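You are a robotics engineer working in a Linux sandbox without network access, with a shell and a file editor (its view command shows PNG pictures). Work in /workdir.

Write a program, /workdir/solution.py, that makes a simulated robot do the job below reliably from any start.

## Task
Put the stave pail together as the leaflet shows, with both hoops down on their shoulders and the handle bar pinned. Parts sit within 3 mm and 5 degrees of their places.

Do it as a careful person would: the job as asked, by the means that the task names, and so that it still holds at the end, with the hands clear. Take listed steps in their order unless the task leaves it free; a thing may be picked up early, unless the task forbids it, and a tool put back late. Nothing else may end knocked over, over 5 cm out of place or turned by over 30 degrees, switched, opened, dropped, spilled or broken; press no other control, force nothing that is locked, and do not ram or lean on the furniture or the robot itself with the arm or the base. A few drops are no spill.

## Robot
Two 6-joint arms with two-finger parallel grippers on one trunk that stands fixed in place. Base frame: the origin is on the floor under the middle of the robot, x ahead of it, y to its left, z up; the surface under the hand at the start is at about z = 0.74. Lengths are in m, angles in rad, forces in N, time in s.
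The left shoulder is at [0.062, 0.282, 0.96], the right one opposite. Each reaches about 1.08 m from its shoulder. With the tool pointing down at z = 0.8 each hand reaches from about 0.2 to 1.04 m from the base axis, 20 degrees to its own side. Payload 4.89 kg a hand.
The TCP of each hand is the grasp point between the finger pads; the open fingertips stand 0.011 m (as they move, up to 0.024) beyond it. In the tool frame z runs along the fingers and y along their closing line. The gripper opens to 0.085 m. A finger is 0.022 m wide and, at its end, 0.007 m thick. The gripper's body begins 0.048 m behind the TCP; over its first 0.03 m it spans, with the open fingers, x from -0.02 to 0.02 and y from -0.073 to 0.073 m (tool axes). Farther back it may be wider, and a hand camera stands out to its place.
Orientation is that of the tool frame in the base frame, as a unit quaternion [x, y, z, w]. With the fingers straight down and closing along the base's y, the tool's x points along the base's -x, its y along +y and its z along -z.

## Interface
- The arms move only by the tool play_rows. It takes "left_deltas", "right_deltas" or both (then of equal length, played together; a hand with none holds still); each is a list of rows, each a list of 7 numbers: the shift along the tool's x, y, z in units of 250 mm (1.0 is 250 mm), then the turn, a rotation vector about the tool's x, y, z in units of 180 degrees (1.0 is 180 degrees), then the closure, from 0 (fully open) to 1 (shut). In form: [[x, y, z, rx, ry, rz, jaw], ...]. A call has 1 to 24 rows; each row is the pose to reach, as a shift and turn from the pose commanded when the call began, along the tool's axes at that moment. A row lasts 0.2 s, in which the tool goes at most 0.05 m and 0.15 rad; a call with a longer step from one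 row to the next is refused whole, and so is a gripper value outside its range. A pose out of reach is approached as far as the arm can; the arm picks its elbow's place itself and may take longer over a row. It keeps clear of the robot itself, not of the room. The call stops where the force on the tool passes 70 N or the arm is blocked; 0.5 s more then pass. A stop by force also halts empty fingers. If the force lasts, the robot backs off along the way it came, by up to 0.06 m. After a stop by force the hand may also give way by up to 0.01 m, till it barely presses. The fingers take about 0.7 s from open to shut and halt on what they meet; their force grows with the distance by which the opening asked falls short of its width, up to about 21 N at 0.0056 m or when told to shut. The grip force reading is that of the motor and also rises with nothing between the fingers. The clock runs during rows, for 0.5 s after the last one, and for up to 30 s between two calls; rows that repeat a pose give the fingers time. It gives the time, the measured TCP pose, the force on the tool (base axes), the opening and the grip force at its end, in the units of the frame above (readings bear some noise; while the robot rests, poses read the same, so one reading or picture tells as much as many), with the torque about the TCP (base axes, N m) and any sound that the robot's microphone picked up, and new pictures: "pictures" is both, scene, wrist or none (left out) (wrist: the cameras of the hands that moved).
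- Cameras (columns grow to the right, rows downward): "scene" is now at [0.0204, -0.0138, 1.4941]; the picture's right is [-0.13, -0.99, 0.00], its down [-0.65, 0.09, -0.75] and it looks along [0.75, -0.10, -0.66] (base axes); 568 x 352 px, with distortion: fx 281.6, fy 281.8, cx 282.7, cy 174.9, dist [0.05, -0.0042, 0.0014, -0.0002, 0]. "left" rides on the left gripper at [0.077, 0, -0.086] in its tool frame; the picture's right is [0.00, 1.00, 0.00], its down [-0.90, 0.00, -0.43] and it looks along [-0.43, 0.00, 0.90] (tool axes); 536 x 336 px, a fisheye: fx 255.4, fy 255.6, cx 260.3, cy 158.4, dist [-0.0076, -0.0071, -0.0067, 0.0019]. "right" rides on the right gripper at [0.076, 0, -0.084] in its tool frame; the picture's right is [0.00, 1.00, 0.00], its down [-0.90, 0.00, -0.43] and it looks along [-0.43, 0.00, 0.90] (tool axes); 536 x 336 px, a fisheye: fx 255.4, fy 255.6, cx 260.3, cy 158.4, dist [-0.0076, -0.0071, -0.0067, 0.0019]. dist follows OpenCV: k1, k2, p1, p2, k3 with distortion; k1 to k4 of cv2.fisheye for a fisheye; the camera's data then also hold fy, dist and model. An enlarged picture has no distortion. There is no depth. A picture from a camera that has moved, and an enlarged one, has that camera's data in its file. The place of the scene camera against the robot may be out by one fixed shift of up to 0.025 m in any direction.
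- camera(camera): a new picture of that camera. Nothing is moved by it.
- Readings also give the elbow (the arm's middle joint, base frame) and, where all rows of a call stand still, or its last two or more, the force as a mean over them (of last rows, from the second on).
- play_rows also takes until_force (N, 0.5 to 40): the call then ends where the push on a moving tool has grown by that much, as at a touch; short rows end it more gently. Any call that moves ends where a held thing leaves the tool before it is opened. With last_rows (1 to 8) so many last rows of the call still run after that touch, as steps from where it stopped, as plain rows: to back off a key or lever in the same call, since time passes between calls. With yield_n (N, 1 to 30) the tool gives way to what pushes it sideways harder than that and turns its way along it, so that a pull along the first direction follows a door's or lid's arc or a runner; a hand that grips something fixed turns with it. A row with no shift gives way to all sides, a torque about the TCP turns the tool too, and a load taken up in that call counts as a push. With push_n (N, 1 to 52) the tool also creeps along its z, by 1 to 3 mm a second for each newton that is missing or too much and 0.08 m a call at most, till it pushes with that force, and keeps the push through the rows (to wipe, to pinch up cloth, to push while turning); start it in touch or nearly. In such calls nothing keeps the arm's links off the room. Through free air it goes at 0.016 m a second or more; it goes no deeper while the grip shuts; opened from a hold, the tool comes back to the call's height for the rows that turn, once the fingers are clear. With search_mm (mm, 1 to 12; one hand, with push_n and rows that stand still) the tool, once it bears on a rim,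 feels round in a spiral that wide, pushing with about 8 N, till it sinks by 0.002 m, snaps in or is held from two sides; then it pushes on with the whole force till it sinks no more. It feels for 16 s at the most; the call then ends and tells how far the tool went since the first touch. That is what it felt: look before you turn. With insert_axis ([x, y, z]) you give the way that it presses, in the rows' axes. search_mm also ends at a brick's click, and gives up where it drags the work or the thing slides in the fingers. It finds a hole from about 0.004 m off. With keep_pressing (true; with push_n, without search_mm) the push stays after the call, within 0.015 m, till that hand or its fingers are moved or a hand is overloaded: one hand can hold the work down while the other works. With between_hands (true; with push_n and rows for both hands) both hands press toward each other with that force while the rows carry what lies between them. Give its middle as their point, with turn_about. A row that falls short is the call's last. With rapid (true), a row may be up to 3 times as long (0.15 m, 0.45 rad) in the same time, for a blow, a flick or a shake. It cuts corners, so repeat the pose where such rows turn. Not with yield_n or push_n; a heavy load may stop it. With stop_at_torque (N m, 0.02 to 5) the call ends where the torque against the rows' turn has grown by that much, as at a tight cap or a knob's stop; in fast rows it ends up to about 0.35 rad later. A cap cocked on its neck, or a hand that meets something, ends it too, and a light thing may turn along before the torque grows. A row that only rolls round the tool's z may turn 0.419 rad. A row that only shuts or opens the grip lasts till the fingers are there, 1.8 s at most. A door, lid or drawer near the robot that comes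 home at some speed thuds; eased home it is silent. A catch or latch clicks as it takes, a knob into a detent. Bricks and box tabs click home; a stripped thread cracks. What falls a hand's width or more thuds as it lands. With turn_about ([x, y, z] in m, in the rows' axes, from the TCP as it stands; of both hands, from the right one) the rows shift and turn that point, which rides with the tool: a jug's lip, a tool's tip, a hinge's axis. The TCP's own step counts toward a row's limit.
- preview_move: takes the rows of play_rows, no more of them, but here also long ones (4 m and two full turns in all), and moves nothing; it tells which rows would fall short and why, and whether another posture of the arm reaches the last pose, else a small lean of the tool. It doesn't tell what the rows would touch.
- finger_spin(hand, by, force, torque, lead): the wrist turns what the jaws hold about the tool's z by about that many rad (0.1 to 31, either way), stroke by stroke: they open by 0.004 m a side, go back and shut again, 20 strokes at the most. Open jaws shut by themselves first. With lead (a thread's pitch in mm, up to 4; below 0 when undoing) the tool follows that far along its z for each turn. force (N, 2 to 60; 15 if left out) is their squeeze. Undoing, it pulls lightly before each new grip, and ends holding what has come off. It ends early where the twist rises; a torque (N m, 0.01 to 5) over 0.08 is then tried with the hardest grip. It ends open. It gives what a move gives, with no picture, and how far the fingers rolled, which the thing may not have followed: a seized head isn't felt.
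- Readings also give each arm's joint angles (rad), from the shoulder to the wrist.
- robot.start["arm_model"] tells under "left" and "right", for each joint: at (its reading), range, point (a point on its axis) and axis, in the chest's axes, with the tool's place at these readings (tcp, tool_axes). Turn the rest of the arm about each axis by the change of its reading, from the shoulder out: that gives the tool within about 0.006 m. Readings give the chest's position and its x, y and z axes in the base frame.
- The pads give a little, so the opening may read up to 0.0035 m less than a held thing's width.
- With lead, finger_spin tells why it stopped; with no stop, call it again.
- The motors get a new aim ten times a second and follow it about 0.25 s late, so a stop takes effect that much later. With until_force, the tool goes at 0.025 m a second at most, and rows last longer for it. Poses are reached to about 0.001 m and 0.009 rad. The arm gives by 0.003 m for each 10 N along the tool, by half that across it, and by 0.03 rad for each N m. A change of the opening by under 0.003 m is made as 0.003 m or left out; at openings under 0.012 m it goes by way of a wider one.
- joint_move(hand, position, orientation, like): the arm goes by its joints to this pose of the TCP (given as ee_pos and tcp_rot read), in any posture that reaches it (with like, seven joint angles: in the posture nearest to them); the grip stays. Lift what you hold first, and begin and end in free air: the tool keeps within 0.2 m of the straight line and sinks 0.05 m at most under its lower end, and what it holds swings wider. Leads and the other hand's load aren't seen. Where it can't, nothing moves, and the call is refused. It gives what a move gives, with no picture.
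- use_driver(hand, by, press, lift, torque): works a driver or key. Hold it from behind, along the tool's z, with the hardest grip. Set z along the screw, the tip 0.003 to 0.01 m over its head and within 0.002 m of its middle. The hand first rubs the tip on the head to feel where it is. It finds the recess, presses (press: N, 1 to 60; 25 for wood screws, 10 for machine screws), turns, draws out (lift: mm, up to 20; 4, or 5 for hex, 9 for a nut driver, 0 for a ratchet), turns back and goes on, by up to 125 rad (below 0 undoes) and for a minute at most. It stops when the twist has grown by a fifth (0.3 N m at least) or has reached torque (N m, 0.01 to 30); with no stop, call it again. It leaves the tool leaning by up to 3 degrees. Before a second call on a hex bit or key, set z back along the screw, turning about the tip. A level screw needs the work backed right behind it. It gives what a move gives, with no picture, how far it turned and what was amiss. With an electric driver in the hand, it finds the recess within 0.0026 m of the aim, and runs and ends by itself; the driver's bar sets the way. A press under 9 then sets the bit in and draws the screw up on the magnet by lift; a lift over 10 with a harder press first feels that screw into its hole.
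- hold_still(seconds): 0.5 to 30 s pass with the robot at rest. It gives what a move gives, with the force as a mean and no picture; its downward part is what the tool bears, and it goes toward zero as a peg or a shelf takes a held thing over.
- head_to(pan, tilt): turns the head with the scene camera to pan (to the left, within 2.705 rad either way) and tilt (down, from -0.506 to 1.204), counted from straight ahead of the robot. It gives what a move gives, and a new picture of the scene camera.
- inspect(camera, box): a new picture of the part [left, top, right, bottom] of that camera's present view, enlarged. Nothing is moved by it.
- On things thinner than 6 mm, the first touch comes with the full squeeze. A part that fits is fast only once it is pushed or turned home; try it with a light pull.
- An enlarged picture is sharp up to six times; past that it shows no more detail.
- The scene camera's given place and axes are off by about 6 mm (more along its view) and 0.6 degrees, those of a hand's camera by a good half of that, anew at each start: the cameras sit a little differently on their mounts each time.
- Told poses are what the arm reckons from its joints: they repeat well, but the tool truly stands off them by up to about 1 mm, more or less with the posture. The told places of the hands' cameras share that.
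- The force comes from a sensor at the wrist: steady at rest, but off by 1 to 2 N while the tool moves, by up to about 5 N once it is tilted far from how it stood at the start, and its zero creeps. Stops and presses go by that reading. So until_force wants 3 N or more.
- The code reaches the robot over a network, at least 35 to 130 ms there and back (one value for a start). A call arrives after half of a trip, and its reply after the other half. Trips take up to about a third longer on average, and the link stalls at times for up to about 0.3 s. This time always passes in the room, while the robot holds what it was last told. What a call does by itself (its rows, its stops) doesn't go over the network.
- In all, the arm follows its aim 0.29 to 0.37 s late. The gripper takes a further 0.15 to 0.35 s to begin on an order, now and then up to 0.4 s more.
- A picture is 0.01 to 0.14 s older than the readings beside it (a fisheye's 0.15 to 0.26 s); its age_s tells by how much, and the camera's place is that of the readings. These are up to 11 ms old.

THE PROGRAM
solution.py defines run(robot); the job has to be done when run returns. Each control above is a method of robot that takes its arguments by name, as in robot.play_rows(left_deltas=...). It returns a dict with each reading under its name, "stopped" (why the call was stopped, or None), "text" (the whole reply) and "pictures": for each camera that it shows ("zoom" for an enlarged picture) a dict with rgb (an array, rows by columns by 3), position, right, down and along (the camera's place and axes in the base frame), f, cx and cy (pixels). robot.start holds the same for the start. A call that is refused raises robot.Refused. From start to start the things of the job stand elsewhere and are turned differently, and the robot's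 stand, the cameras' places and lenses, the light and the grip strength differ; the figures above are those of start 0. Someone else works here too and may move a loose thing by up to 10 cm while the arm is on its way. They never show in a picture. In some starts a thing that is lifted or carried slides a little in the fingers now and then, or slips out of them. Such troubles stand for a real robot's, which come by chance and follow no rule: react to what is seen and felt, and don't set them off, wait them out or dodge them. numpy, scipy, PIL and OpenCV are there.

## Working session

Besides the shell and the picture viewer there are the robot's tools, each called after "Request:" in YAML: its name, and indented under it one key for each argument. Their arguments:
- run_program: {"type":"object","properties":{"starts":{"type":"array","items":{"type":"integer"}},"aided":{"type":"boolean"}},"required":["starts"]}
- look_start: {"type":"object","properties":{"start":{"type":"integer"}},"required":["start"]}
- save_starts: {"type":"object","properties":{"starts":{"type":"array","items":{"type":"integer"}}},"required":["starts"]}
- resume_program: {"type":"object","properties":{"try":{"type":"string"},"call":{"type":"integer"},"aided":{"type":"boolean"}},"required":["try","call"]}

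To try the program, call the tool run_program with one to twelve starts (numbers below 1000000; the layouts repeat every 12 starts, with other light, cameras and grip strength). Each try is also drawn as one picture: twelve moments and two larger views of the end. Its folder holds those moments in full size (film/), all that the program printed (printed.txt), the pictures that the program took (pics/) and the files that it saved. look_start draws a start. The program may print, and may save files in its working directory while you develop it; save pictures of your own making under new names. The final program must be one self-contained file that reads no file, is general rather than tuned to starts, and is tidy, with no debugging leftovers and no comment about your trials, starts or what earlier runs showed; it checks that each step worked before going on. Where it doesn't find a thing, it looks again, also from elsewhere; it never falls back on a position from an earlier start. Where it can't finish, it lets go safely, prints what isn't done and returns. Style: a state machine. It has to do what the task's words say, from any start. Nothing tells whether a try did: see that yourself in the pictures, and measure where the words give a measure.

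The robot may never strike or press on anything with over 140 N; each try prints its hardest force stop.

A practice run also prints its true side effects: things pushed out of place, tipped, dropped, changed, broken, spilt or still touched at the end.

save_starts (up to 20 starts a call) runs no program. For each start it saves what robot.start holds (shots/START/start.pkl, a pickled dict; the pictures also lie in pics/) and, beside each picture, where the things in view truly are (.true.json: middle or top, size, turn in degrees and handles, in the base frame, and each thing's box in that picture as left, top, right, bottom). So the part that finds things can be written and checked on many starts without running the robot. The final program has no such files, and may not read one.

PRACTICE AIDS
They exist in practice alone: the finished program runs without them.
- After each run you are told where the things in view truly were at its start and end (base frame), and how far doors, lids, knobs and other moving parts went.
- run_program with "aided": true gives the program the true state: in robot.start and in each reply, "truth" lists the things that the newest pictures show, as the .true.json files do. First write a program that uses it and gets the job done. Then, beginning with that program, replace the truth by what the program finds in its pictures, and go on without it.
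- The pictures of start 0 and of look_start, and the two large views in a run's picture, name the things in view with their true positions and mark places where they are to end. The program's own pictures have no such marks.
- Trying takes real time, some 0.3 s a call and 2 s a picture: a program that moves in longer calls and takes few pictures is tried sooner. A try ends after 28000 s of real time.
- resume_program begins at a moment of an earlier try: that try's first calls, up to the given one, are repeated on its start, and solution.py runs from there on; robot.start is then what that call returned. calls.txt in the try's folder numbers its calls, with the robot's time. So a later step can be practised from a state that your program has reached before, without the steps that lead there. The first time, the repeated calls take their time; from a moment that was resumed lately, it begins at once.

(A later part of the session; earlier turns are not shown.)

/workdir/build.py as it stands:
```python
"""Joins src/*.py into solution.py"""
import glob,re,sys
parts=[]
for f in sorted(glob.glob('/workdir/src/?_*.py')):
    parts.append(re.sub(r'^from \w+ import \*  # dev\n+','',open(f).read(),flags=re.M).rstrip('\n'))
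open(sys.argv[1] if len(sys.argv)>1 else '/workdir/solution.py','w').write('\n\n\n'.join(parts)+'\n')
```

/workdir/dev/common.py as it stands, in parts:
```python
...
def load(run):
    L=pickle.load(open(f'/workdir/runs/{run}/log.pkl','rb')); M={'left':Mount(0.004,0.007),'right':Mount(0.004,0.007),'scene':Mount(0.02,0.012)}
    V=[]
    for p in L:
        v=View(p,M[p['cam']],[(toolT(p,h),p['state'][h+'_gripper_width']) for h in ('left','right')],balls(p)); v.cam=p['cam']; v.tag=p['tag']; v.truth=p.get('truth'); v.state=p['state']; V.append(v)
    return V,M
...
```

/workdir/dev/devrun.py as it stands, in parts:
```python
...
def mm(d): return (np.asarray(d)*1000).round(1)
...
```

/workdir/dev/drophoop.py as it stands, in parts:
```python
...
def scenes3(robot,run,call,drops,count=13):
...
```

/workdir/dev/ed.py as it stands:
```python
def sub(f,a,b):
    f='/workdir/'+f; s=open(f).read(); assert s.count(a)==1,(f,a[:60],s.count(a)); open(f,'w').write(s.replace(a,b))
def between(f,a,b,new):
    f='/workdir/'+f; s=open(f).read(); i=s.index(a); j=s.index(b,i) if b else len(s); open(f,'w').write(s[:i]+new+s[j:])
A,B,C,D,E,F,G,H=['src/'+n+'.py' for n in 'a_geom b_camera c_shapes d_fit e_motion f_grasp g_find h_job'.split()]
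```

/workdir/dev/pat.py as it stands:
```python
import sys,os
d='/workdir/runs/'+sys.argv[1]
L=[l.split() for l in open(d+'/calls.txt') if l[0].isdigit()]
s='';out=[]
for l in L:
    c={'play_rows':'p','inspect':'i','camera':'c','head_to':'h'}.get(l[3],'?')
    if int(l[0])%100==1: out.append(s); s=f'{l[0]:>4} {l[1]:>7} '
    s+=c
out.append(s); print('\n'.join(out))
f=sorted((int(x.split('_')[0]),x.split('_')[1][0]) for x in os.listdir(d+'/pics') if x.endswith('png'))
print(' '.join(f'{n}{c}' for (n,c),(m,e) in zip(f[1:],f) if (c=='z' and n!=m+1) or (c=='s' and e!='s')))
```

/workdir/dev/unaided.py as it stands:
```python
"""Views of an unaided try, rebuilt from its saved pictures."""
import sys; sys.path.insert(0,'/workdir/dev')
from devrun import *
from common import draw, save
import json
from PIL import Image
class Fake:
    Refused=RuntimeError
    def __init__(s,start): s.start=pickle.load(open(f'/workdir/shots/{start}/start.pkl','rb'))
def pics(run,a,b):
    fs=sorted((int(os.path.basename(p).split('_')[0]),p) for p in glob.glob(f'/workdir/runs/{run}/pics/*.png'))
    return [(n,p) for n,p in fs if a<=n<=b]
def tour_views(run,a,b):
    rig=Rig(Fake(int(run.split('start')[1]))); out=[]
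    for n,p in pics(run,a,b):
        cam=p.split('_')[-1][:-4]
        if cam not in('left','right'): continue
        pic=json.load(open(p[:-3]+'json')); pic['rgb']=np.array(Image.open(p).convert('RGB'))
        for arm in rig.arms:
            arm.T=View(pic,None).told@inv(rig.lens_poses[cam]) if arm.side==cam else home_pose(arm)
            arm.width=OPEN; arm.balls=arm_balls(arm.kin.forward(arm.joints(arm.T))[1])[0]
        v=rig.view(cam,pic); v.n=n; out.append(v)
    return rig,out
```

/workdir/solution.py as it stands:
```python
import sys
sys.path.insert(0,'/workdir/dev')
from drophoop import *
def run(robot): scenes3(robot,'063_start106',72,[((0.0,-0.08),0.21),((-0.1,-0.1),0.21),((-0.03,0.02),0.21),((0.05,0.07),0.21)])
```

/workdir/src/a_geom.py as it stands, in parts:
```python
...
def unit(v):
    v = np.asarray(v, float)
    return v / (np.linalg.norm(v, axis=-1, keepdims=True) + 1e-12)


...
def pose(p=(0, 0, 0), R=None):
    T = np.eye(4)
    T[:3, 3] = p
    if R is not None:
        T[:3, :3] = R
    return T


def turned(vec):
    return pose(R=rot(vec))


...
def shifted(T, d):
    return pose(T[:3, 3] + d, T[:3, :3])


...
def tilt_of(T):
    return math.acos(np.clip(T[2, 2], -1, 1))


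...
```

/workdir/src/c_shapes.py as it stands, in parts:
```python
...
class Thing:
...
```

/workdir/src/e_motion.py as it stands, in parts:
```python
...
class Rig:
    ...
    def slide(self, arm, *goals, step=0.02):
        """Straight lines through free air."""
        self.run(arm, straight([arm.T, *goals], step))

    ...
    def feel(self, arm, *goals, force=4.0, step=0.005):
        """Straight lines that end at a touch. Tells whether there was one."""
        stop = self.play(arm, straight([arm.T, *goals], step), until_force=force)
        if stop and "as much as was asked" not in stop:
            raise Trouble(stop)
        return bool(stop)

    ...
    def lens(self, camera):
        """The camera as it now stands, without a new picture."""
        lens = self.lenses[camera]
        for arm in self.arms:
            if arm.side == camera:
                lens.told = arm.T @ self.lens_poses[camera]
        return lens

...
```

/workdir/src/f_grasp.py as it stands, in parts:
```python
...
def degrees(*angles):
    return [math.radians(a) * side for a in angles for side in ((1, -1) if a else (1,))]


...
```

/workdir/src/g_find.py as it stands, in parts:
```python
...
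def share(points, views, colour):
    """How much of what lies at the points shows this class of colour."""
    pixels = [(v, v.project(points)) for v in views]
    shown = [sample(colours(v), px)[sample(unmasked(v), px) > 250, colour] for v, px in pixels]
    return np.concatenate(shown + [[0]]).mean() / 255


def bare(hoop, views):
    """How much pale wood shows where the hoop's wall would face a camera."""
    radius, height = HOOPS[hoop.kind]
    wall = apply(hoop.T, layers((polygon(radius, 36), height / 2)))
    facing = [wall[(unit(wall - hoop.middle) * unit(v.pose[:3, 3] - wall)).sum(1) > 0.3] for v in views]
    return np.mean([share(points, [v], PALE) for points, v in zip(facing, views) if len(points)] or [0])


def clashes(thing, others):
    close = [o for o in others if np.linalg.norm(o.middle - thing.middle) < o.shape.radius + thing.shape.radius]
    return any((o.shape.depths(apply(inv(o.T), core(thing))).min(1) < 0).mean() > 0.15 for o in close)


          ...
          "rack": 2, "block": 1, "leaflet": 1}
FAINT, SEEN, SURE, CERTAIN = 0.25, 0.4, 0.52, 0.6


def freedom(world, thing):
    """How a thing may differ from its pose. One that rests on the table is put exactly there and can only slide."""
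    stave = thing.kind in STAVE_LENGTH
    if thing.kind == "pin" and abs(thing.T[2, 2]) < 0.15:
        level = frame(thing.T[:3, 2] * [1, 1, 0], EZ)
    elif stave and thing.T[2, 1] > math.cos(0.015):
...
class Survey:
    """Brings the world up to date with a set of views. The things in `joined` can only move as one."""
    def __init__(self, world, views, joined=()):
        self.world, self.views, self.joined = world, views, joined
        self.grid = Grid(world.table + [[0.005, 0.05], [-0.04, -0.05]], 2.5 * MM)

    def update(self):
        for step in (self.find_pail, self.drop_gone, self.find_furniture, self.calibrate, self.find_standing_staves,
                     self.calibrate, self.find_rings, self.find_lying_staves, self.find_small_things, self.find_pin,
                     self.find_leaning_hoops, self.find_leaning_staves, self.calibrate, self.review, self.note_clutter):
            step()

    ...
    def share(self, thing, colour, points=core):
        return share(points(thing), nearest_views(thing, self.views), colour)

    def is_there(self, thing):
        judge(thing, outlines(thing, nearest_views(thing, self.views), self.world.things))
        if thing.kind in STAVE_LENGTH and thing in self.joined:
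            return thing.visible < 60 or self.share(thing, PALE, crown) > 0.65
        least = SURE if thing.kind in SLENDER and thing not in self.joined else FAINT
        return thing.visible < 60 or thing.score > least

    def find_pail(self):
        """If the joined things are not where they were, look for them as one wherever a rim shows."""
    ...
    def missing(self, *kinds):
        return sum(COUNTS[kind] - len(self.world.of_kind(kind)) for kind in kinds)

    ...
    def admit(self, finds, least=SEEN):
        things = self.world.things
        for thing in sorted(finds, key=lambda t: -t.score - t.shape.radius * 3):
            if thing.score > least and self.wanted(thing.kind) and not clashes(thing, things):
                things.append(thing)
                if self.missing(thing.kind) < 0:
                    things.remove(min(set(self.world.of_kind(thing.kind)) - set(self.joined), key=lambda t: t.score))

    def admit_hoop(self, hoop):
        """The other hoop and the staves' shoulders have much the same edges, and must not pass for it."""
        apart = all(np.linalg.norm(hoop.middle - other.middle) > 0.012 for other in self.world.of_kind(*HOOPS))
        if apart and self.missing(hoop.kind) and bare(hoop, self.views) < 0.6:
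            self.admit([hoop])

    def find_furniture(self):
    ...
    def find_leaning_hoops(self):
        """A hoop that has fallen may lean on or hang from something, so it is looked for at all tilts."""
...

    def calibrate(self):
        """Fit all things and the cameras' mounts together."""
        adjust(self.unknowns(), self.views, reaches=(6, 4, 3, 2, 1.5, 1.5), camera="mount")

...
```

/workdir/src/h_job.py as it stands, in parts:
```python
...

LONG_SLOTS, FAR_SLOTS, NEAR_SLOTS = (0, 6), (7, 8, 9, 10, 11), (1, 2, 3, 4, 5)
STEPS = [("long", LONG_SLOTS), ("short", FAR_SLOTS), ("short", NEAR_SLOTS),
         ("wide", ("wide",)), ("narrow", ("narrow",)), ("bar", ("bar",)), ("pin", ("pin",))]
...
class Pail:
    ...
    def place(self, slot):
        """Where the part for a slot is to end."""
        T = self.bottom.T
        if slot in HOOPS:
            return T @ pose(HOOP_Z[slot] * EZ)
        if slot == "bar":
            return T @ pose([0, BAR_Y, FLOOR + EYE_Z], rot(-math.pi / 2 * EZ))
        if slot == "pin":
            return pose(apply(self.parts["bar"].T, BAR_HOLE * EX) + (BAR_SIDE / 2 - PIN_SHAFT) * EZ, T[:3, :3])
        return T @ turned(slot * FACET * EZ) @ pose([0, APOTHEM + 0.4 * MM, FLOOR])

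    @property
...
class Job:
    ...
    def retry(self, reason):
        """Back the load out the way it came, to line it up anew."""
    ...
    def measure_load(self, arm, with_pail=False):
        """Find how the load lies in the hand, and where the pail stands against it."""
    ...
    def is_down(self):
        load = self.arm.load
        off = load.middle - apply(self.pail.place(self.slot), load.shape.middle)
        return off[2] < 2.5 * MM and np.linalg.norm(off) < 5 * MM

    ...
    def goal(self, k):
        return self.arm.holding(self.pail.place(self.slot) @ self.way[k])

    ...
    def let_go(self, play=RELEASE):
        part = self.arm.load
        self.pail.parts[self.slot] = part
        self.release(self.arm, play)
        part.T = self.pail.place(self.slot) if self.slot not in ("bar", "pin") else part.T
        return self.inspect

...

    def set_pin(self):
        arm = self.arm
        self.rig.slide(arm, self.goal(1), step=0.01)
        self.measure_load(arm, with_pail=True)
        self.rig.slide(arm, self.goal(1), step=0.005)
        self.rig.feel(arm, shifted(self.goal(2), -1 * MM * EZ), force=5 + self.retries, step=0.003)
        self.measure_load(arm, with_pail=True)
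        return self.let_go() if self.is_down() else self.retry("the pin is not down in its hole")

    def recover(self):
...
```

```bash
cd /workdir; python build.py; cut -c1-330 runs/064_start106/log.txt
```

```text
[72] t=0 cpu=0 pick right narrow [ 0.577 -0.298  0.746] final=True cost=0.8 along=[ 0. -0. -1.] closing=[ 0.26  0.97 -0.  ] z=30 open=22 park=False
   closed 80 2.8 [-0.4  0.2  0.5]
DROPPED (0.0, -0.08) [('wide hoop', [0.689, 0.016, 0.808], 0), ('narrow hoop', [0.678, -0.052, 0.817], 76)]
[88] t=683 cpu=1 survey 
   found {'bottom': [0.7], 'wide': [0.53], 'narrow': [], 'short': [0.35, 0.64, 0.67, 0.73, 0.51, 0.48, 0.47, 0.22, 0.25], 'long': [0.86, 0.2], 'bar': [0.82], 'pin': [0.0], 'rack': [0.76, 0.66], 'block': [0.77], 'leaflet': [0.26]} 2419 [0, 6, 8, 9, 10, 11, 1, 2, 3, 4, 5, 'wide'] [-4.6  8.9 -0.2 -8.  -5.1  0.5]
   OFF [('short', [0.722, -0.045, 0.814], 2, 36), ('short', [0.629, -0.015, 0.814], 4, 4), ('narrow', [0.678, -0.052, 0.817], 76, 9000)]
[211] t=918 cpu=89 clear_site 
[211] t=918 cpu=89 inspect 
   stray {0: 0.7, 6: 2.7, 8: 0.5, 9: 0.6, 10: 0.7, 11: 1.3, 1: 0.8, 2: 0.4, 3: 0.6, 4: 0.8, 5: 1.5, 'wide': 0.5} min score (0.42, 44, '9') {'wide': 0.63}
   OFF [('short', [0.722, -0.045, 0.814], 2, 36), ('short', [0.629, -0.015, 0.814], 4, 4), ('narrow', [0.678, -0.052, 0.817], 76, 9000)]
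[214] t=918 cpu=91 spread 
[235] t=956 cpu=93 inspect 
   stray {0: 1.3, 6: 0.6, 8: 0.3, 9: 0.4, 10: 0.6, 11: 0.7, 1: 0.7, 2: 0.5, 3: 0.3, 4: 4.0, 5: 1.4, 'wide': 0.4} min score (0.48, 108, '2') {'wide': 0.6}
   OFF [('short', [0.722, -0.045, 0.814], 1, 36), ('narrow', [0.678, -0.052, 0.817], 76, 9000)]
[238] t=956 cpu=95 straighten slot 4
   closed 246 10.4 [ 0.3 -1.   1.6]
[249] t=974 cpu=96 inspect 
   stray {0: 1.2, 6: 0.8, 8: 0.9, 9: 0.7, 10: 1.0, 11: 0.7, 1: 0.5, 2: 0.1, 3: 0.4, 4: 1.4, 5: 1.8, 'wide': 0.1} min score (0.33, 40, '9') {'wide': 0.63}
   OFF [('short', [0.722, -0.045, 0.814], 1, 38), ('narrow', [0.68, -0.054, 0.817], 77, 9000)]
[252] t=974 cpu=97 choose 
!! TROUBLE [252] choose: no short stave is found [19.2, 46.8]
   OFF [('short', [0.722, -0.045, 0.814], 1, 38), ('narrow', [0.68, -0.054, 0.817], 77, 9000)]
[252] t=974 cpu=97 recover 
[252] t=974 cpu=97 survey 
   found {'bottom': [0.74], 'wide': [0.67], 'narrow': [0.76], 'short': [0.34, 0.51, 0.63, 0.69, 0.53, 0.49, 0.61, 0.71, 0.64], 'long': [0.86, 0.64], 'bar': [0.81], 'pin': [0.0], 'rack': [0.76, 0.66], 'block': [0.77], 'leaflet': [0.25]} 2036 [0, 6, 8, 9, 10, 11, 1, 2, 3, 4, 5, 'wide'] [-5.   8.9 -0.5 -8.1 -4.7  0.5]
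   OFF [('short', [0.722, -0.045, 0.814], 1, 37)]
[374] t=1210 cpu=174 clear_site 
[374] t=1210 cpu=174 pick right narrow [ 0.679 -0.054  0.816] final=True cost=2.2 along=[-0.   -0.34 -0.94] closing=[-1.  0.  0.] z=33 open=22 park=True
   closed 382 3.2 [-0.6 -0.1  1.8]
[386] t=1224 cpu=175 park 
   stop 390 stopped in row 7 (right hand): touch; the commanded pose now lies on the row's line, as fa r [ 0.  -0.2  0.6] [ 0.6007 -0.3297  0.7724]
[394] t=1238 cpu=176 clear_site 
[394] t=1238 cpu=176 inspect 
   stray {0: 0.6, 6: 2.6, 8: 1.5, 9: 0.8, 10: 0.6, 11: 1.0, 1: 0.4, 2: 0.9, 3: 1.1, 4: 0.9, 5: 0.9, 'wide': 0.4} min score (0.42, 39, '9') {'wide': 0.67}
   OFF [('short', [0.712, -0.048, 0.814], 0, 39)]
[397] t=1238 cpu=177 spread 
[418] t=1274 cpu=179 inspect 
   stray {0: 0.8, 6: 0.9, 8: 0.6, 9: 1.4, 10: 0.5, 11: 0.8, 1: 0.3, 2: 0.4, 3: 1.1, 4: 2.2, 5: 1.8, 'wide': 0.6} min score (0.4, 145, '8') {'wide': 0.63}
   OFF [('short', [0.714, -0.048, 0.814], 0, 37)]
[421] t=1274 cpu=181 straighten slot 4
   closed 429 10.4 [ 0.5 -1.1  0.3]
[432] t=1292 cpu=182 inspect 
   stray {0: 0.8, 6: 0.6, 8: 0.7, 9: 1.0, 10: 1.1, 11: 1.4, 1: 0.3, 2: 0.5, 3: 1.3, 4: 1.2, 5: 1.9, 'wide': 0.6} min score (0.38, 91, '8') {'wide': 0.59}
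   OFF [('short', [0.714, -0.048, 0.814], 0, 38)]
[435] t=1292 cpu=183 choose 
!! TROUBLE [435] choose: no short stave is found [19.2, 46.8]
   OFF [('short', [0.714, -0.048, 0.814], 0, 38)]
[435] t=1292 cpu=183 recover 
[435] t=1292 cpu=183 survey 
   found {'bottom': [0.8], 'wide': [0.44], 'narrow': [0.81], 'short': [0.23, 0.51, 0.61, 0.44, 0.5, 0.49, 0.54, 0.6, 0.78], 'long': [0.86, 0.7], 'bar': [0.82], 'pin': [0.0], 'rack': [0.76, 0.67], 'block': [0.78], 'leaflet': [0.24]} 2035 [0, 6, 8, 9, 10, 11, 1, 2, 3, 4, 5, 'wide'] [-4.6  8.2 -1.4 -8.9 -5.2  0.7]
   OFF [('short', [0.714, -0.048, 0.814], 0, 37)]
[557] t=1523 cpu=254 clear_site 
[557] t=1523 cpu=255 inspect 
   stray {0: 1.3, 6: 0.6, 8: 0.6, 9: 2.1, 10: 0.6, 11: 0.9, 1: 0.6, 2: 0.5, 3: 1.3, 4: 0.6, 5: 2.1, 'wide': 0.5} min score (0.44, 139, '8') {'wide': 0.67}
   OFF [('short', [0.714, -0.048, 0.814], 0, 37)]
[560] t=1523 cpu=256 straighten slot 9
   closed 568 10.4 [0.4 0.1 0.8]
[571] t=1541 cpu=257 inspect 
   stray {0: 1.0, 6: 0.6, 8: 1.2, 9: 0.6, 10: 0.7, 11: 0.7, 1: 0.5, 2: 0.7, 3: 1.5, 4: 0.3, 5: 0.8, 'wide': 1.6} min score (0.4, 152, '2') {'wide': 0.65}
   OFF [('short', [0.714, -0.048, 0.814], 0, 36)]
[574] t=1541 cpu=258 choose 
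!! TROUBLE [574] choose: no short stave is found [85.2, 19.2]
   OFF [('short', [0.714, -0.048, 0.814], 0, 36)]
[574] t=1541 cpu=258 recover 
[574] t=1541 cpu=258 survey 
   found {'bottom': [0.8], 'wide': [0.59], 'narrow': [0.81], 'short': [0.58, 0.63, 0.6, 0.47, 0.56, 0.45, 0.57, 0.49, 0.71], 'long': [0.86, 0.69], 'bar': [0.85], 'pin': [0.0], 'rack': [0.75, 0.66], 'block': [0.79], 'leaflet': [0.25]} 2048 [0, 6, 8, 9, 10, 11, 1, 2, 3, 4, 5, 'wide'] [-4.8  7.3 -1.5 -9.7 -5.   0.6]
   OFF [('short', [0.714, -0.048, 0.814], 0, 36)]
[697] t=1774 cpu=330 clear_site 
[697] t=1774 cpu=331 inspect 
   stray {0: 1.3, 6: 0.7, 8: 1.1, 9: 0.7, 10: 0.8, 11: 0.9, 1: 0.9, 2: 0.4, 3: 1.4, 4: 0.5, 5: 1.7, 'wide': 0.7} min score (0.51, 118, '1') {'wide': 0.63}
   OFF [('short', [0.714, -0.048, 0.814], 0, 36)]
[700] t=1774 cpu=332 choose 
!! TROUBLE [700] choose: no short stave is found [85.2, 84.8]
   OFF [('short', [0.714, -0.048, 0.814], 0, 36)]
[700] t=1774 cpu=332 recover 
[700] t=1774 cpu=332 survey 
   found {'bottom': [0.8], 'wide': [0.58], 'narrow': [0.82], 'short': [0.58, 0.63, 0.67, 0.44, 0.53, 0.43, 0.55, 0.56, 0.75], 'long': [0.86, 0.67], 'bar': [0.85], 'pin': [0.0], 'rack': [0.76, 0.66], 'block': [0.78], 'leaflet': [0.24]} 2046 [0, 6, 8, 9, 10, 11, 1, 2, 3, 4, 5, 'wide'] [-4.6  7.6 -1.5 -9.3 -5.2  0.4]
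   OFF [('short', [0.714, -0.048, 0.814], 0, 36)]
[823] t=2008 cpu=411 clear_site 
[823] t=2008 cpu=412 inspect 
   stray {0: 1.4, 6: 0.7, 8: 1.1, 9: 0.7, 10: 0.8, 11: 0.8, 1: 0.9, 2: 0.4, 3: 1.4, 4: 0.7, 5: 1.9, 'wide': 0.5} min score (0.51, 110, '1') {'wide': 0.61}
   OFF [('short', [0.714, -0.048, 0.814], 0, 36)]
[826] t=2008 cpu=413 choose 
!! TROUBLE [826] choose: no short stave is found [85.2, 84.8]
   OFF [('short', [0.714, -0.048, 0.814], 0, 36)]
[826] t=2008 cpu=413 recover 
[826] t=2008 cpu=413 survey 
   found {'bottom': [0.81], 'wide': [0.57], 'narrow': [0.8], 'short': [0.58, 0.63, 0.57, 0.41, 0.51, 0.45, 0.56, 0.55, 0.74], 'long': [0.86, 0.71], 'bar': [0.84], 'pin': [0.0], 'rack': [0.76, 0.66], 'block': [0.79], 'leaflet': [0.24]} 2048 [0, 6, 8, 9, 10, 11, 1, 2, 3, 4, 5, 'wide'] [-4.7  7.9 -1.5 -9.  -5.1  0.6]
   OFF [('short', [0.714, -0.048, 0.814], 0, 36)]
[948] t=2241 cpu=492 clear_site 
[948] t=2241 cpu=492 inspect 
   stray {0: 1.4, 6: 0.7, 8: 1.1, 9: 0.7, 10: 0.8, 11: 0.8, 1: 0.9, 2: 0.4, 3: 1.4, 4: 0.7, 5: 2.0, 'wide': 0.6} min score (0.48, 161, '2') {'wide': 0.64}
   OFF [('short', [0.714, -0.048, 0.814], 0, 36)]
[951] t=2241 cpu=493 straighten slot 5
   closed 959 10.4 [ 0.1 -0.5  0.4]
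[962] t=2259 cpu=495 inspect 
   stray {0: 0.9, 6: 0.6, 8: 1.8, 9: 1.4, 10: 1.7, 11: 0.8, 1: 0.1, 2: 0.6, 3: 1.2, 4: 0.4, 5: 1.5, 'wide': 0.3} min score (0.51, 41, '11') {'wide': 0.63}
   OFF [('short', [0.714, -0.048, 0.814], 0, 37)]
[965] t=2259 cpu=496 choose 
!! TROUBLE [965] choose: no short stave is found [19.2, 84.8]
   OFF [('short', [0.714, -0.048, 0.814], 0, 37)]
GIVE UP
```

```bash
cd /workdir; ls runs/064_start106/survey*; cat > dev/t65.py <<'E'
from unaided import *
import g_find
w,views,J=pickle.load(open(sys.argv[1],'rb'))
s=Survey(w,views,J)
for n in 'find_pail drop_gone find_furniture calibrate find_standing_staves calibrate find_rings'.split(): getattr(s,n)()
keep=s.admit_hoop
def ah(h):
    print(h.kind,mm(h.middle),round(math.degrees(tilt_of(h.T))),round(h.score,2),round(bare(h,views),2)); keep(h)
s.admit_hoop=ah
kb=s.best
def best(g,*a,**k):
    print(' guess',mm(g[0].middle),round(math.degrees(tilt_of(g[0].T))),g[0].T[:3,2]); return kb(g,*a,**k)
s.best=best
s.find_leaning_hoops()
E
cd dev; for n in 0148 0206; do python t65.py ../runs/064_start106/survey_$n.pkl; echo; done
```

```text
runs/064_start106/survey_0148.pkl
runs/064_start106/survey_0206.pkl
runs/064_start106/survey_0312.pkl
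runs/064_start106/survey_0369.pkl
runs/064_start106/survey_0495.pkl
runs/064_start106/survey_0552.pkl
runs/064_start106/survey_0634.pkl
runs/064_start106/survey_0692.pkl
runs/064_start106/survey_0760.pkl
runs/064_start106/survey_0818.pkl
runs/064_start106/survey_0886.pkl
runs/064_start106/survey_0943.pkl
 guess [680. -55. 822.] 72 [-0.2138 -0.9267  0.309 ]
narrow [676.6 -51.2 814.7] 77 0.78 0.15
 guess [680. -45. 817.] 63 [-0.1575 -0.877   0.454 ]
narrow [679.  -44.9 815.1] 70 0.44 0.54
 guess [1050. -495.  822.] 54 [ 0.     -0.809   0.5878]
narrow [1050.2 -493.9  821.9] 54 0.17 0.27
 guess [680. -50. 822.] 81 [-0.1255 -0.9797  0.1564]
narrow [676.6 -51.3 814.7] 77 0.78 0.16

 guess [680. -55. 822.] 72 [-0.2138 -0.9267  0.309 ]
narrow [675.9 -51.1 816.4] 77 0.85 0.14
 guess [680. -45. 817.] 63 [-0.1575 -0.877   0.454 ]
narrow [679.1 -44.7 815.6] 70 0.39 0.53
 guess [1055. -500.  812.] 54 [ 0.     -0.809   0.5878]
narrow [1062.4 -491.3  815.8] 52 0.16 0.23
 guess [685. -40. 817.] 63 [ 0.    -0.891  0.454]
narrow [688.9 -44.6 801.2] 70 0.24 0.55
```

```bash
cd /workdir; cat > /tmp/e5.py <<'E'
import sys; sys.path.insert(0,'/workdir/dev')
from ed import *
sub(G,'''        if apart and self.missing(hoop.kind) and bare(hoop, self.views) < 0.6:
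            self.admit([hoop])
''','''        if apart and self.missing(hoop.kind) and hoop.score > SEEN and bare(hoop, self.views) < 0.6:
            self.world.things.append(hoop)
''')
sub(G,'''    def calibrate(self):
''','''    def find_seated_staves(self):
        """Between its neighbours a stave hardly shows, so each empty place in the pail is looked at."""
        for slot in range(FACETS) if len(self.joined) > 1 else []:
            stave = Thing("long" if slot in LONG_SLOTS else "short", stave_place(self.joined[0], slot))
            if self.missing(stave.kind) and not clashes(stave, self.world.things) and self.shows_crown(stave):
                self.world.things.append(stave)
                self.joined.append(stave)

    def calibrate(self):
''')
sub(G,'''        self.world, self.views, self.joined = world, views, joined
''','''        self.world, self.views, self.joined = world, views, list(joined)
''')
sub(G,'''    def is_there(self, thing):
''','''    def shows_crown(self, stave):
        return self.share(stave, PALE, crown) > 0.65

    def is_there(self, thing):
''')
sub(G,'''thing.visible < 60 or self.share(thing, PALE, crown) > 0.65''','''thing.visible < 60 or self.shows_crown(thing)''')
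sub(G,'''                     self.find_leaning_hoops, self.find_leaning_staves, self.calibrate, self.review, self.note_clutter):''',
'''                     self.find_leaning_hoops, self.find_leaning_staves, self.find_seated_staves, self.calibrate,
                     self.review, self.note_clutter):''')
sub(G,'''FAINT, SEEN, SURE, CERTAIN = 0.25, 0.4, 0.52, 0.6

''','''FAINT, SEEN, SURE, CERTAIN = 0.25, 0.4, 0.52, 0.6
LONG_SLOTS, FAR_SLOTS, NEAR_SLOTS = (0, 6), (7, 8, 9, 10, 11), (1, 2, 3, 4, 5)


def stave_place(bottom, slot):
    return bottom.T @ turned(slot * FACET * EZ) @ pose([0, APOTHEM + 0.4 * MM, FLOOR])

''')
sub(H,'''LONG_SLOTS, FAR_SLOTS, NEAR_SLOTS = (0, 6), (7, 8, 9, 10, 11), (1, 2, 3, 4, 5)
''','')
sub(H,'''        return T @ turned(slot * FACET * EZ) @ pose([0, APOTHEM + 0.4 * MM, FLOOR])
''','''        return stave_place(self.bottom, slot)
''')
E
python /tmp/e5.py; cat > dev/t66.py <<'E'
from unaided import *
import glob
for f in sorted(glob.glob('/workdir/runs/0[3-6]*/survey_*.pkl'))[::int(sys.argv[1])]:
    try: w,views,J=pickle.load(open(f,'rb'))
    except Exception as e: continue
    if len(J)<2 or len(views)>30: continue
    s=Survey(w,views,J); s.find_pail(); s.calibrate()
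    out=[]
    for slot in range(12):
        st=Thing("long" if slot in LONG_SLOTS else "short", stave_place(J[0], slot))
        there=any(gap(t.T,st.T)[0]<0.008 for t in J[1:])
        out.append(('%d' if there else '(%d)')%round(100*s.share(st,PALE,crown)))
    print(f[14:-4],' '.join(out),flush=True)
E
cd dev; timeout 550 python t66.py 2
```

```text
030_start24/survey_0610 95 (44) (16) (3) (16) (45) 98 99 99 (51) 98 89
030_start24/survey_0871 99 (42) (17) (3) (19) (45) 98 99 99 (49) 98 90
030_start24/survey_1178 98 98 99 (42) 99 99 97 99 99 99 98 94
030_start24/survey_1308 99 98 99 (45) 99 99 98 99 99 99 99 95
030_start24/survey_1438 98 98 99 (44) 99 99 97 99 99 99 99 95
030_start25/survey_0374 93 (32) (27) (17) (31) (49) 92 (21) (14) (21) (19) (23)
030_start25/survey_0506 90 (36) (26) (16) (30) (48) 90 (21) (13) (22) (12) (23)
030_start25/survey_0941 90 (43) (18) (7) (28) (62) 91 (42) 98 (24) 94 81
030_start25/survey_1015 91 (43) (20) (7) (30) (63) 91 (44) 99 (23) 95 84
030_start25/survey_1089 89 (43) (21) (7) (27) (63) 93 (44) 99 (23) 94 80
030_start28/survey_0153 (20) (18) (18) (16) (19) (47) 98 (41) (23) (24) (19) (24)
030_start28/survey_0602 95 98 98 (42) 98 99 98 98 99 99 98 95
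030_start30/survey_0406 98 (46) (41) (26) (18) (34) 99 99 (70) (74) (36) (29)
030_start30/survey_0675 96 (46) (25) (23) (20) (35) 99 99 99 (87) 97 96
030_start30/survey_0953 98 99 (31) (25) (33) 99 99 99 99 99 99 97
030_start30/survey_1105 99 99 (37) (27) (36) 99 99 99 99 98 99 97
030_start30/survey_1316 99 99 99 (45) 97 99 99 99 99 99 98 98
030_start30/survey_1446 98 99 99 (44) 98 99 99 99 99 99 98 98
030_start30/survey_1576 98 99 99 (47) 99 99 99 99 99 98 99 97
032_start43/survey_0233 93 (60) (38) (15) (27) (25) (27) (22) (12) (11) (15) (17)
033_start48/survey_0473 98 91 (36) (39) 88 90 97 98 99 99 99 92
037_start60/survey_0395 91 83 (56) (49) 90 94 97 98 99 96 98 93
037_start60/survey_0544 82 88 (53) (50) 93 93 96 97 98 94 94 94
042_start75/survey_0054 94 86 83 93 90 85 90 80 90 94 94 78
063_start106/survey_0064 94 99 98 99 99 99 95 96 98 99 99 94
063_start106/survey_0389 95 99 98 99 99 99 94 96 99 99 98 96
064_start106/survey_0148 95 99 98 99 65 83 93 28 99 99 99 96
064_start106/survey_0312 96 99 99 99 95 77 95 (31) 99 99 99 97
064_start106/survey_0495 95 98 98 99 99 99 96 (94) 99 99 99 96
064_start106/survey_0634 94 99 97 98 99 99 96 (93) 98 99 99 96
064_start106/survey_0760 95 97 98 99 99 99 94 (95) 99 99 99 95
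064_start106/survey_0886 95 99 98 99 98 99 96 (96) 99 99 99 96
```

```bash
cd /workdir; cat > /tmp/e6.py <<'E'
import sys; sys.path.insert(0,'/workdir/dev')
from ed import *
sub(G,'''    def shows_crown(self, stave):
        return self.share(stave, PALE, crown) > 0.65

''','')
sub(G,'thing.visible < 60 or self.shows_crown(thing)','thing.visible < 60 or self.share(thing, PALE, crown) > 0.65')
sub(G,'''            if self.missing(stave.kind) and not clashes(stave, self.world.things) and self.shows_crown(stave):
''','''            vacant = self.missing(stave.kind) and not clashes(stave, self.world.things)
            if vacant and self.share(stave, PALE, crown) > 0.8:
''')
sub(H,'''        self.rig.slide(arm, self.goal(1), step=0.005)
        self.rig.feel(arm, shifted(self.goal(2), -1 * MM * EZ), force=5 + self.retries, step=0.003)
        self.measure_load(arm, with_pail=True)
        return self.let_go() if self.is_down() else self.retry("the pin is not down in its hole")
''','''        aside = 0.8 * PROBES[self.catches] * unit((arm.load.middle - self.rig.lens(arm.side).pose[:3, 3]) * [1, 1, 0])
        self.rig.slide(arm, shifted(self.goal(1), aside), step=0.005)
        self.rig.feel(arm, shifted(self.goal(2), aside - 1 * MM * EZ), force=5 + self.retries, step=0.003)
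        self.measure_load(arm, with_pail=True)
        if self.is_down():
            return self.let_go()
        self.catches += 1
        return self.retry("the pin is not down in its hole")
''')
sub(H,'''    def set_pin(self):
''','''    def set_pin(self):
        """If the tip misses the hole, the next tries feel for it along the line of sight, where sight is least sure."""
''')
E
python /tmp/e6.py; awk 'length>120' src/*.py; cat runs/061_start115/printed.txt; python dev/pat.py 061_start115 | tail -4
```

```text
draw: the pail is not where it should be
Once more: the pin is not down in its hole
Once more: the pin is not down in its hole
Once more: the pin is not down in its hole
Once more: the pin is not down in its hole
Once more: the pin is not down in its hole
set_pin: the pin is not down in its hole
Once more: the pin is not down in its hole
The pail is together.
 501   782.6 iipiiippiiipppiiippiiippppiiipppiiippppppiiippiiippiiipppppiiippppiiipppppiiipppiippppiippiiippiiipp
 601   924.9 iiippiiippiiippiiippiiippiiippiiippiiippiiippiiippiiippiiippiiippiiippiiippiiipiiipppppppppppcpcpcpc
 701  1019.8 pcpcpcpcpcpcppcpcppcpcpcpcpcpcpcpcppcpphciiiiiippiiippppiiippiiippiiippiiippiiippiiippiiippiiippiipp
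0s 72s 80z 88z 98z 103z 163s 170z 178z 182z 192z 198z 205z 211z 218z 223z 233z 237z 245z 250z 258z 262z 269z 275z 282z 287z 295z 300z 306z 310z 317z 322z 330z 334z 341z 347z 354z 358z 365z 371z 378z 382z 389z 395z 402z 406z 413z 420z 427z 432z 439z 445z 452z 457z 464z 471z 478z 483z 493z 497z 504z 508z 515z 519z 525z 531z 536z 543z 547z 553z 559z 564z 571z 577z 587z 592z 597z 605z 613z 621z 627z 633z 637z 642z 647z 653z 658z 663z 668z 673z 678z 683z 688z 693z 698z 703z 708z 713z 719z 724z 728z 789s 799z 806z 811z 816z 821z 826z 831z 836z 841z 846z
```

```bash
cd /workdir; cat > solution.py <<'E'
import sys
sys.path.insert(0,'/workdir/dev')
from drophoop import *
def run(robot): scenes3(robot,'063_start106',72,[((0.0,-0.08),0.21),((-0.03,0.02),0.21),((0.05,0.07),0.21),((0.1,-0.1),0.21)])
E
```

```text
(no output)
```

Request:
resume_program:
  try: "063_start106"
  call: 457
  aided: true

```text
start 106: the program ran to its end; ended at 2510 s after 1055 calls; force stops 0; side effects: pail stave is still touched; pail hoop high was dropped, not set down; picture: runs/065_start106/film.png
truly, at the start (base frame, m): pail bottom middle [0.689, 0.017, 0.754], turned -92.0 degrees; short stave middle [0.515, -0.171, 0.8], turned 173.0 degrees; short stave middle [0.846, -0.074, 0.8], turned 134.0 degrees; short stave middle [0.626, -0.144, 0.8], turned -139.0 degrees; long stave middle [0.891, -0.195, 0.755], turned -139.0 degrees; short stave middle [0.878, -0.003, 0.8], turned -44.0 degrees; short stave middle [0.831, -0.351, 0.8], turned -1.0 degrees; short stave middle [0.908, 0.351, 0.8], turned 24.0 degrees; short stave middle [0.858, 0.421, 0.8], turned 76.0 degrees; short stave middle [0.883, 0.294, 0.8], turned -20.0 degrees; long stave middle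 [0.874, 0.073, 0.829], turned 54.0 degrees; short stave middle [0.875, 0.186, 0.8], turned -102.0 degrees; short stave middle [0.813, 0.122, 0.8], turned 8.0 degrees; wide hoop middle [0.579, 0.304, 0.752], turned -4.0 degrees; narrow hoop middle [0.578, -0.296, 0.747], turned 176.0 degrees; handle bar middle [0.527, 0.04, 0.747], turned -112.0 degrees
truly, at the end (base frame, m): pail bottom middle [0.688, 0.017, 0.754], turned -93.0 degrees; short stave middle [0.729, 0.076, 0.814], turned 145.0 degrees; short stave middle [0.718, -0.155, 0.99], turned -169.0 degrees; short stave middle [0.753, 0.047, 0.814], turned 116.0 degrees; long stave middle [0.695, 0.088, 0.843], turned 177.0 degrees; short stave middle [0.616, 0.018, 0.814], turned -93.0 degrees; short stave middle [0.72, -0.048, 0.814], turned 27.0 degrees; short stave middle [0.748, -0.024, 0.814], turned 57.0 degrees; short stave middle [0.624, -0.018, 0.814], turned -62.0 degrees; short stave middle [0.649, -0.045, 0.814], turned -32.0 degrees; long stave middle [0.685, -0.056, 0.843], turned -3.0 degrees; short stave middle [0.627, 0.055, 0.814], turned -123.0 degrees; short stave middle [0.76, 0.011, 0.814], turned 86.0 degrees; wide hoop middle [0.687, 0.017, 0.808], turned -66.0 degrees; narrow hoop middle [0.588, 0.465, 0.747], turned 1.0 degrees; handle bar middle [0.527, 0.04, 0.747], turned -112.0 degrees
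pick: the short stave is not where it should be
choose: no short stave can be reached
pick: the narrow hoop is not seen in the hand
choose: no short stave can be reached
```

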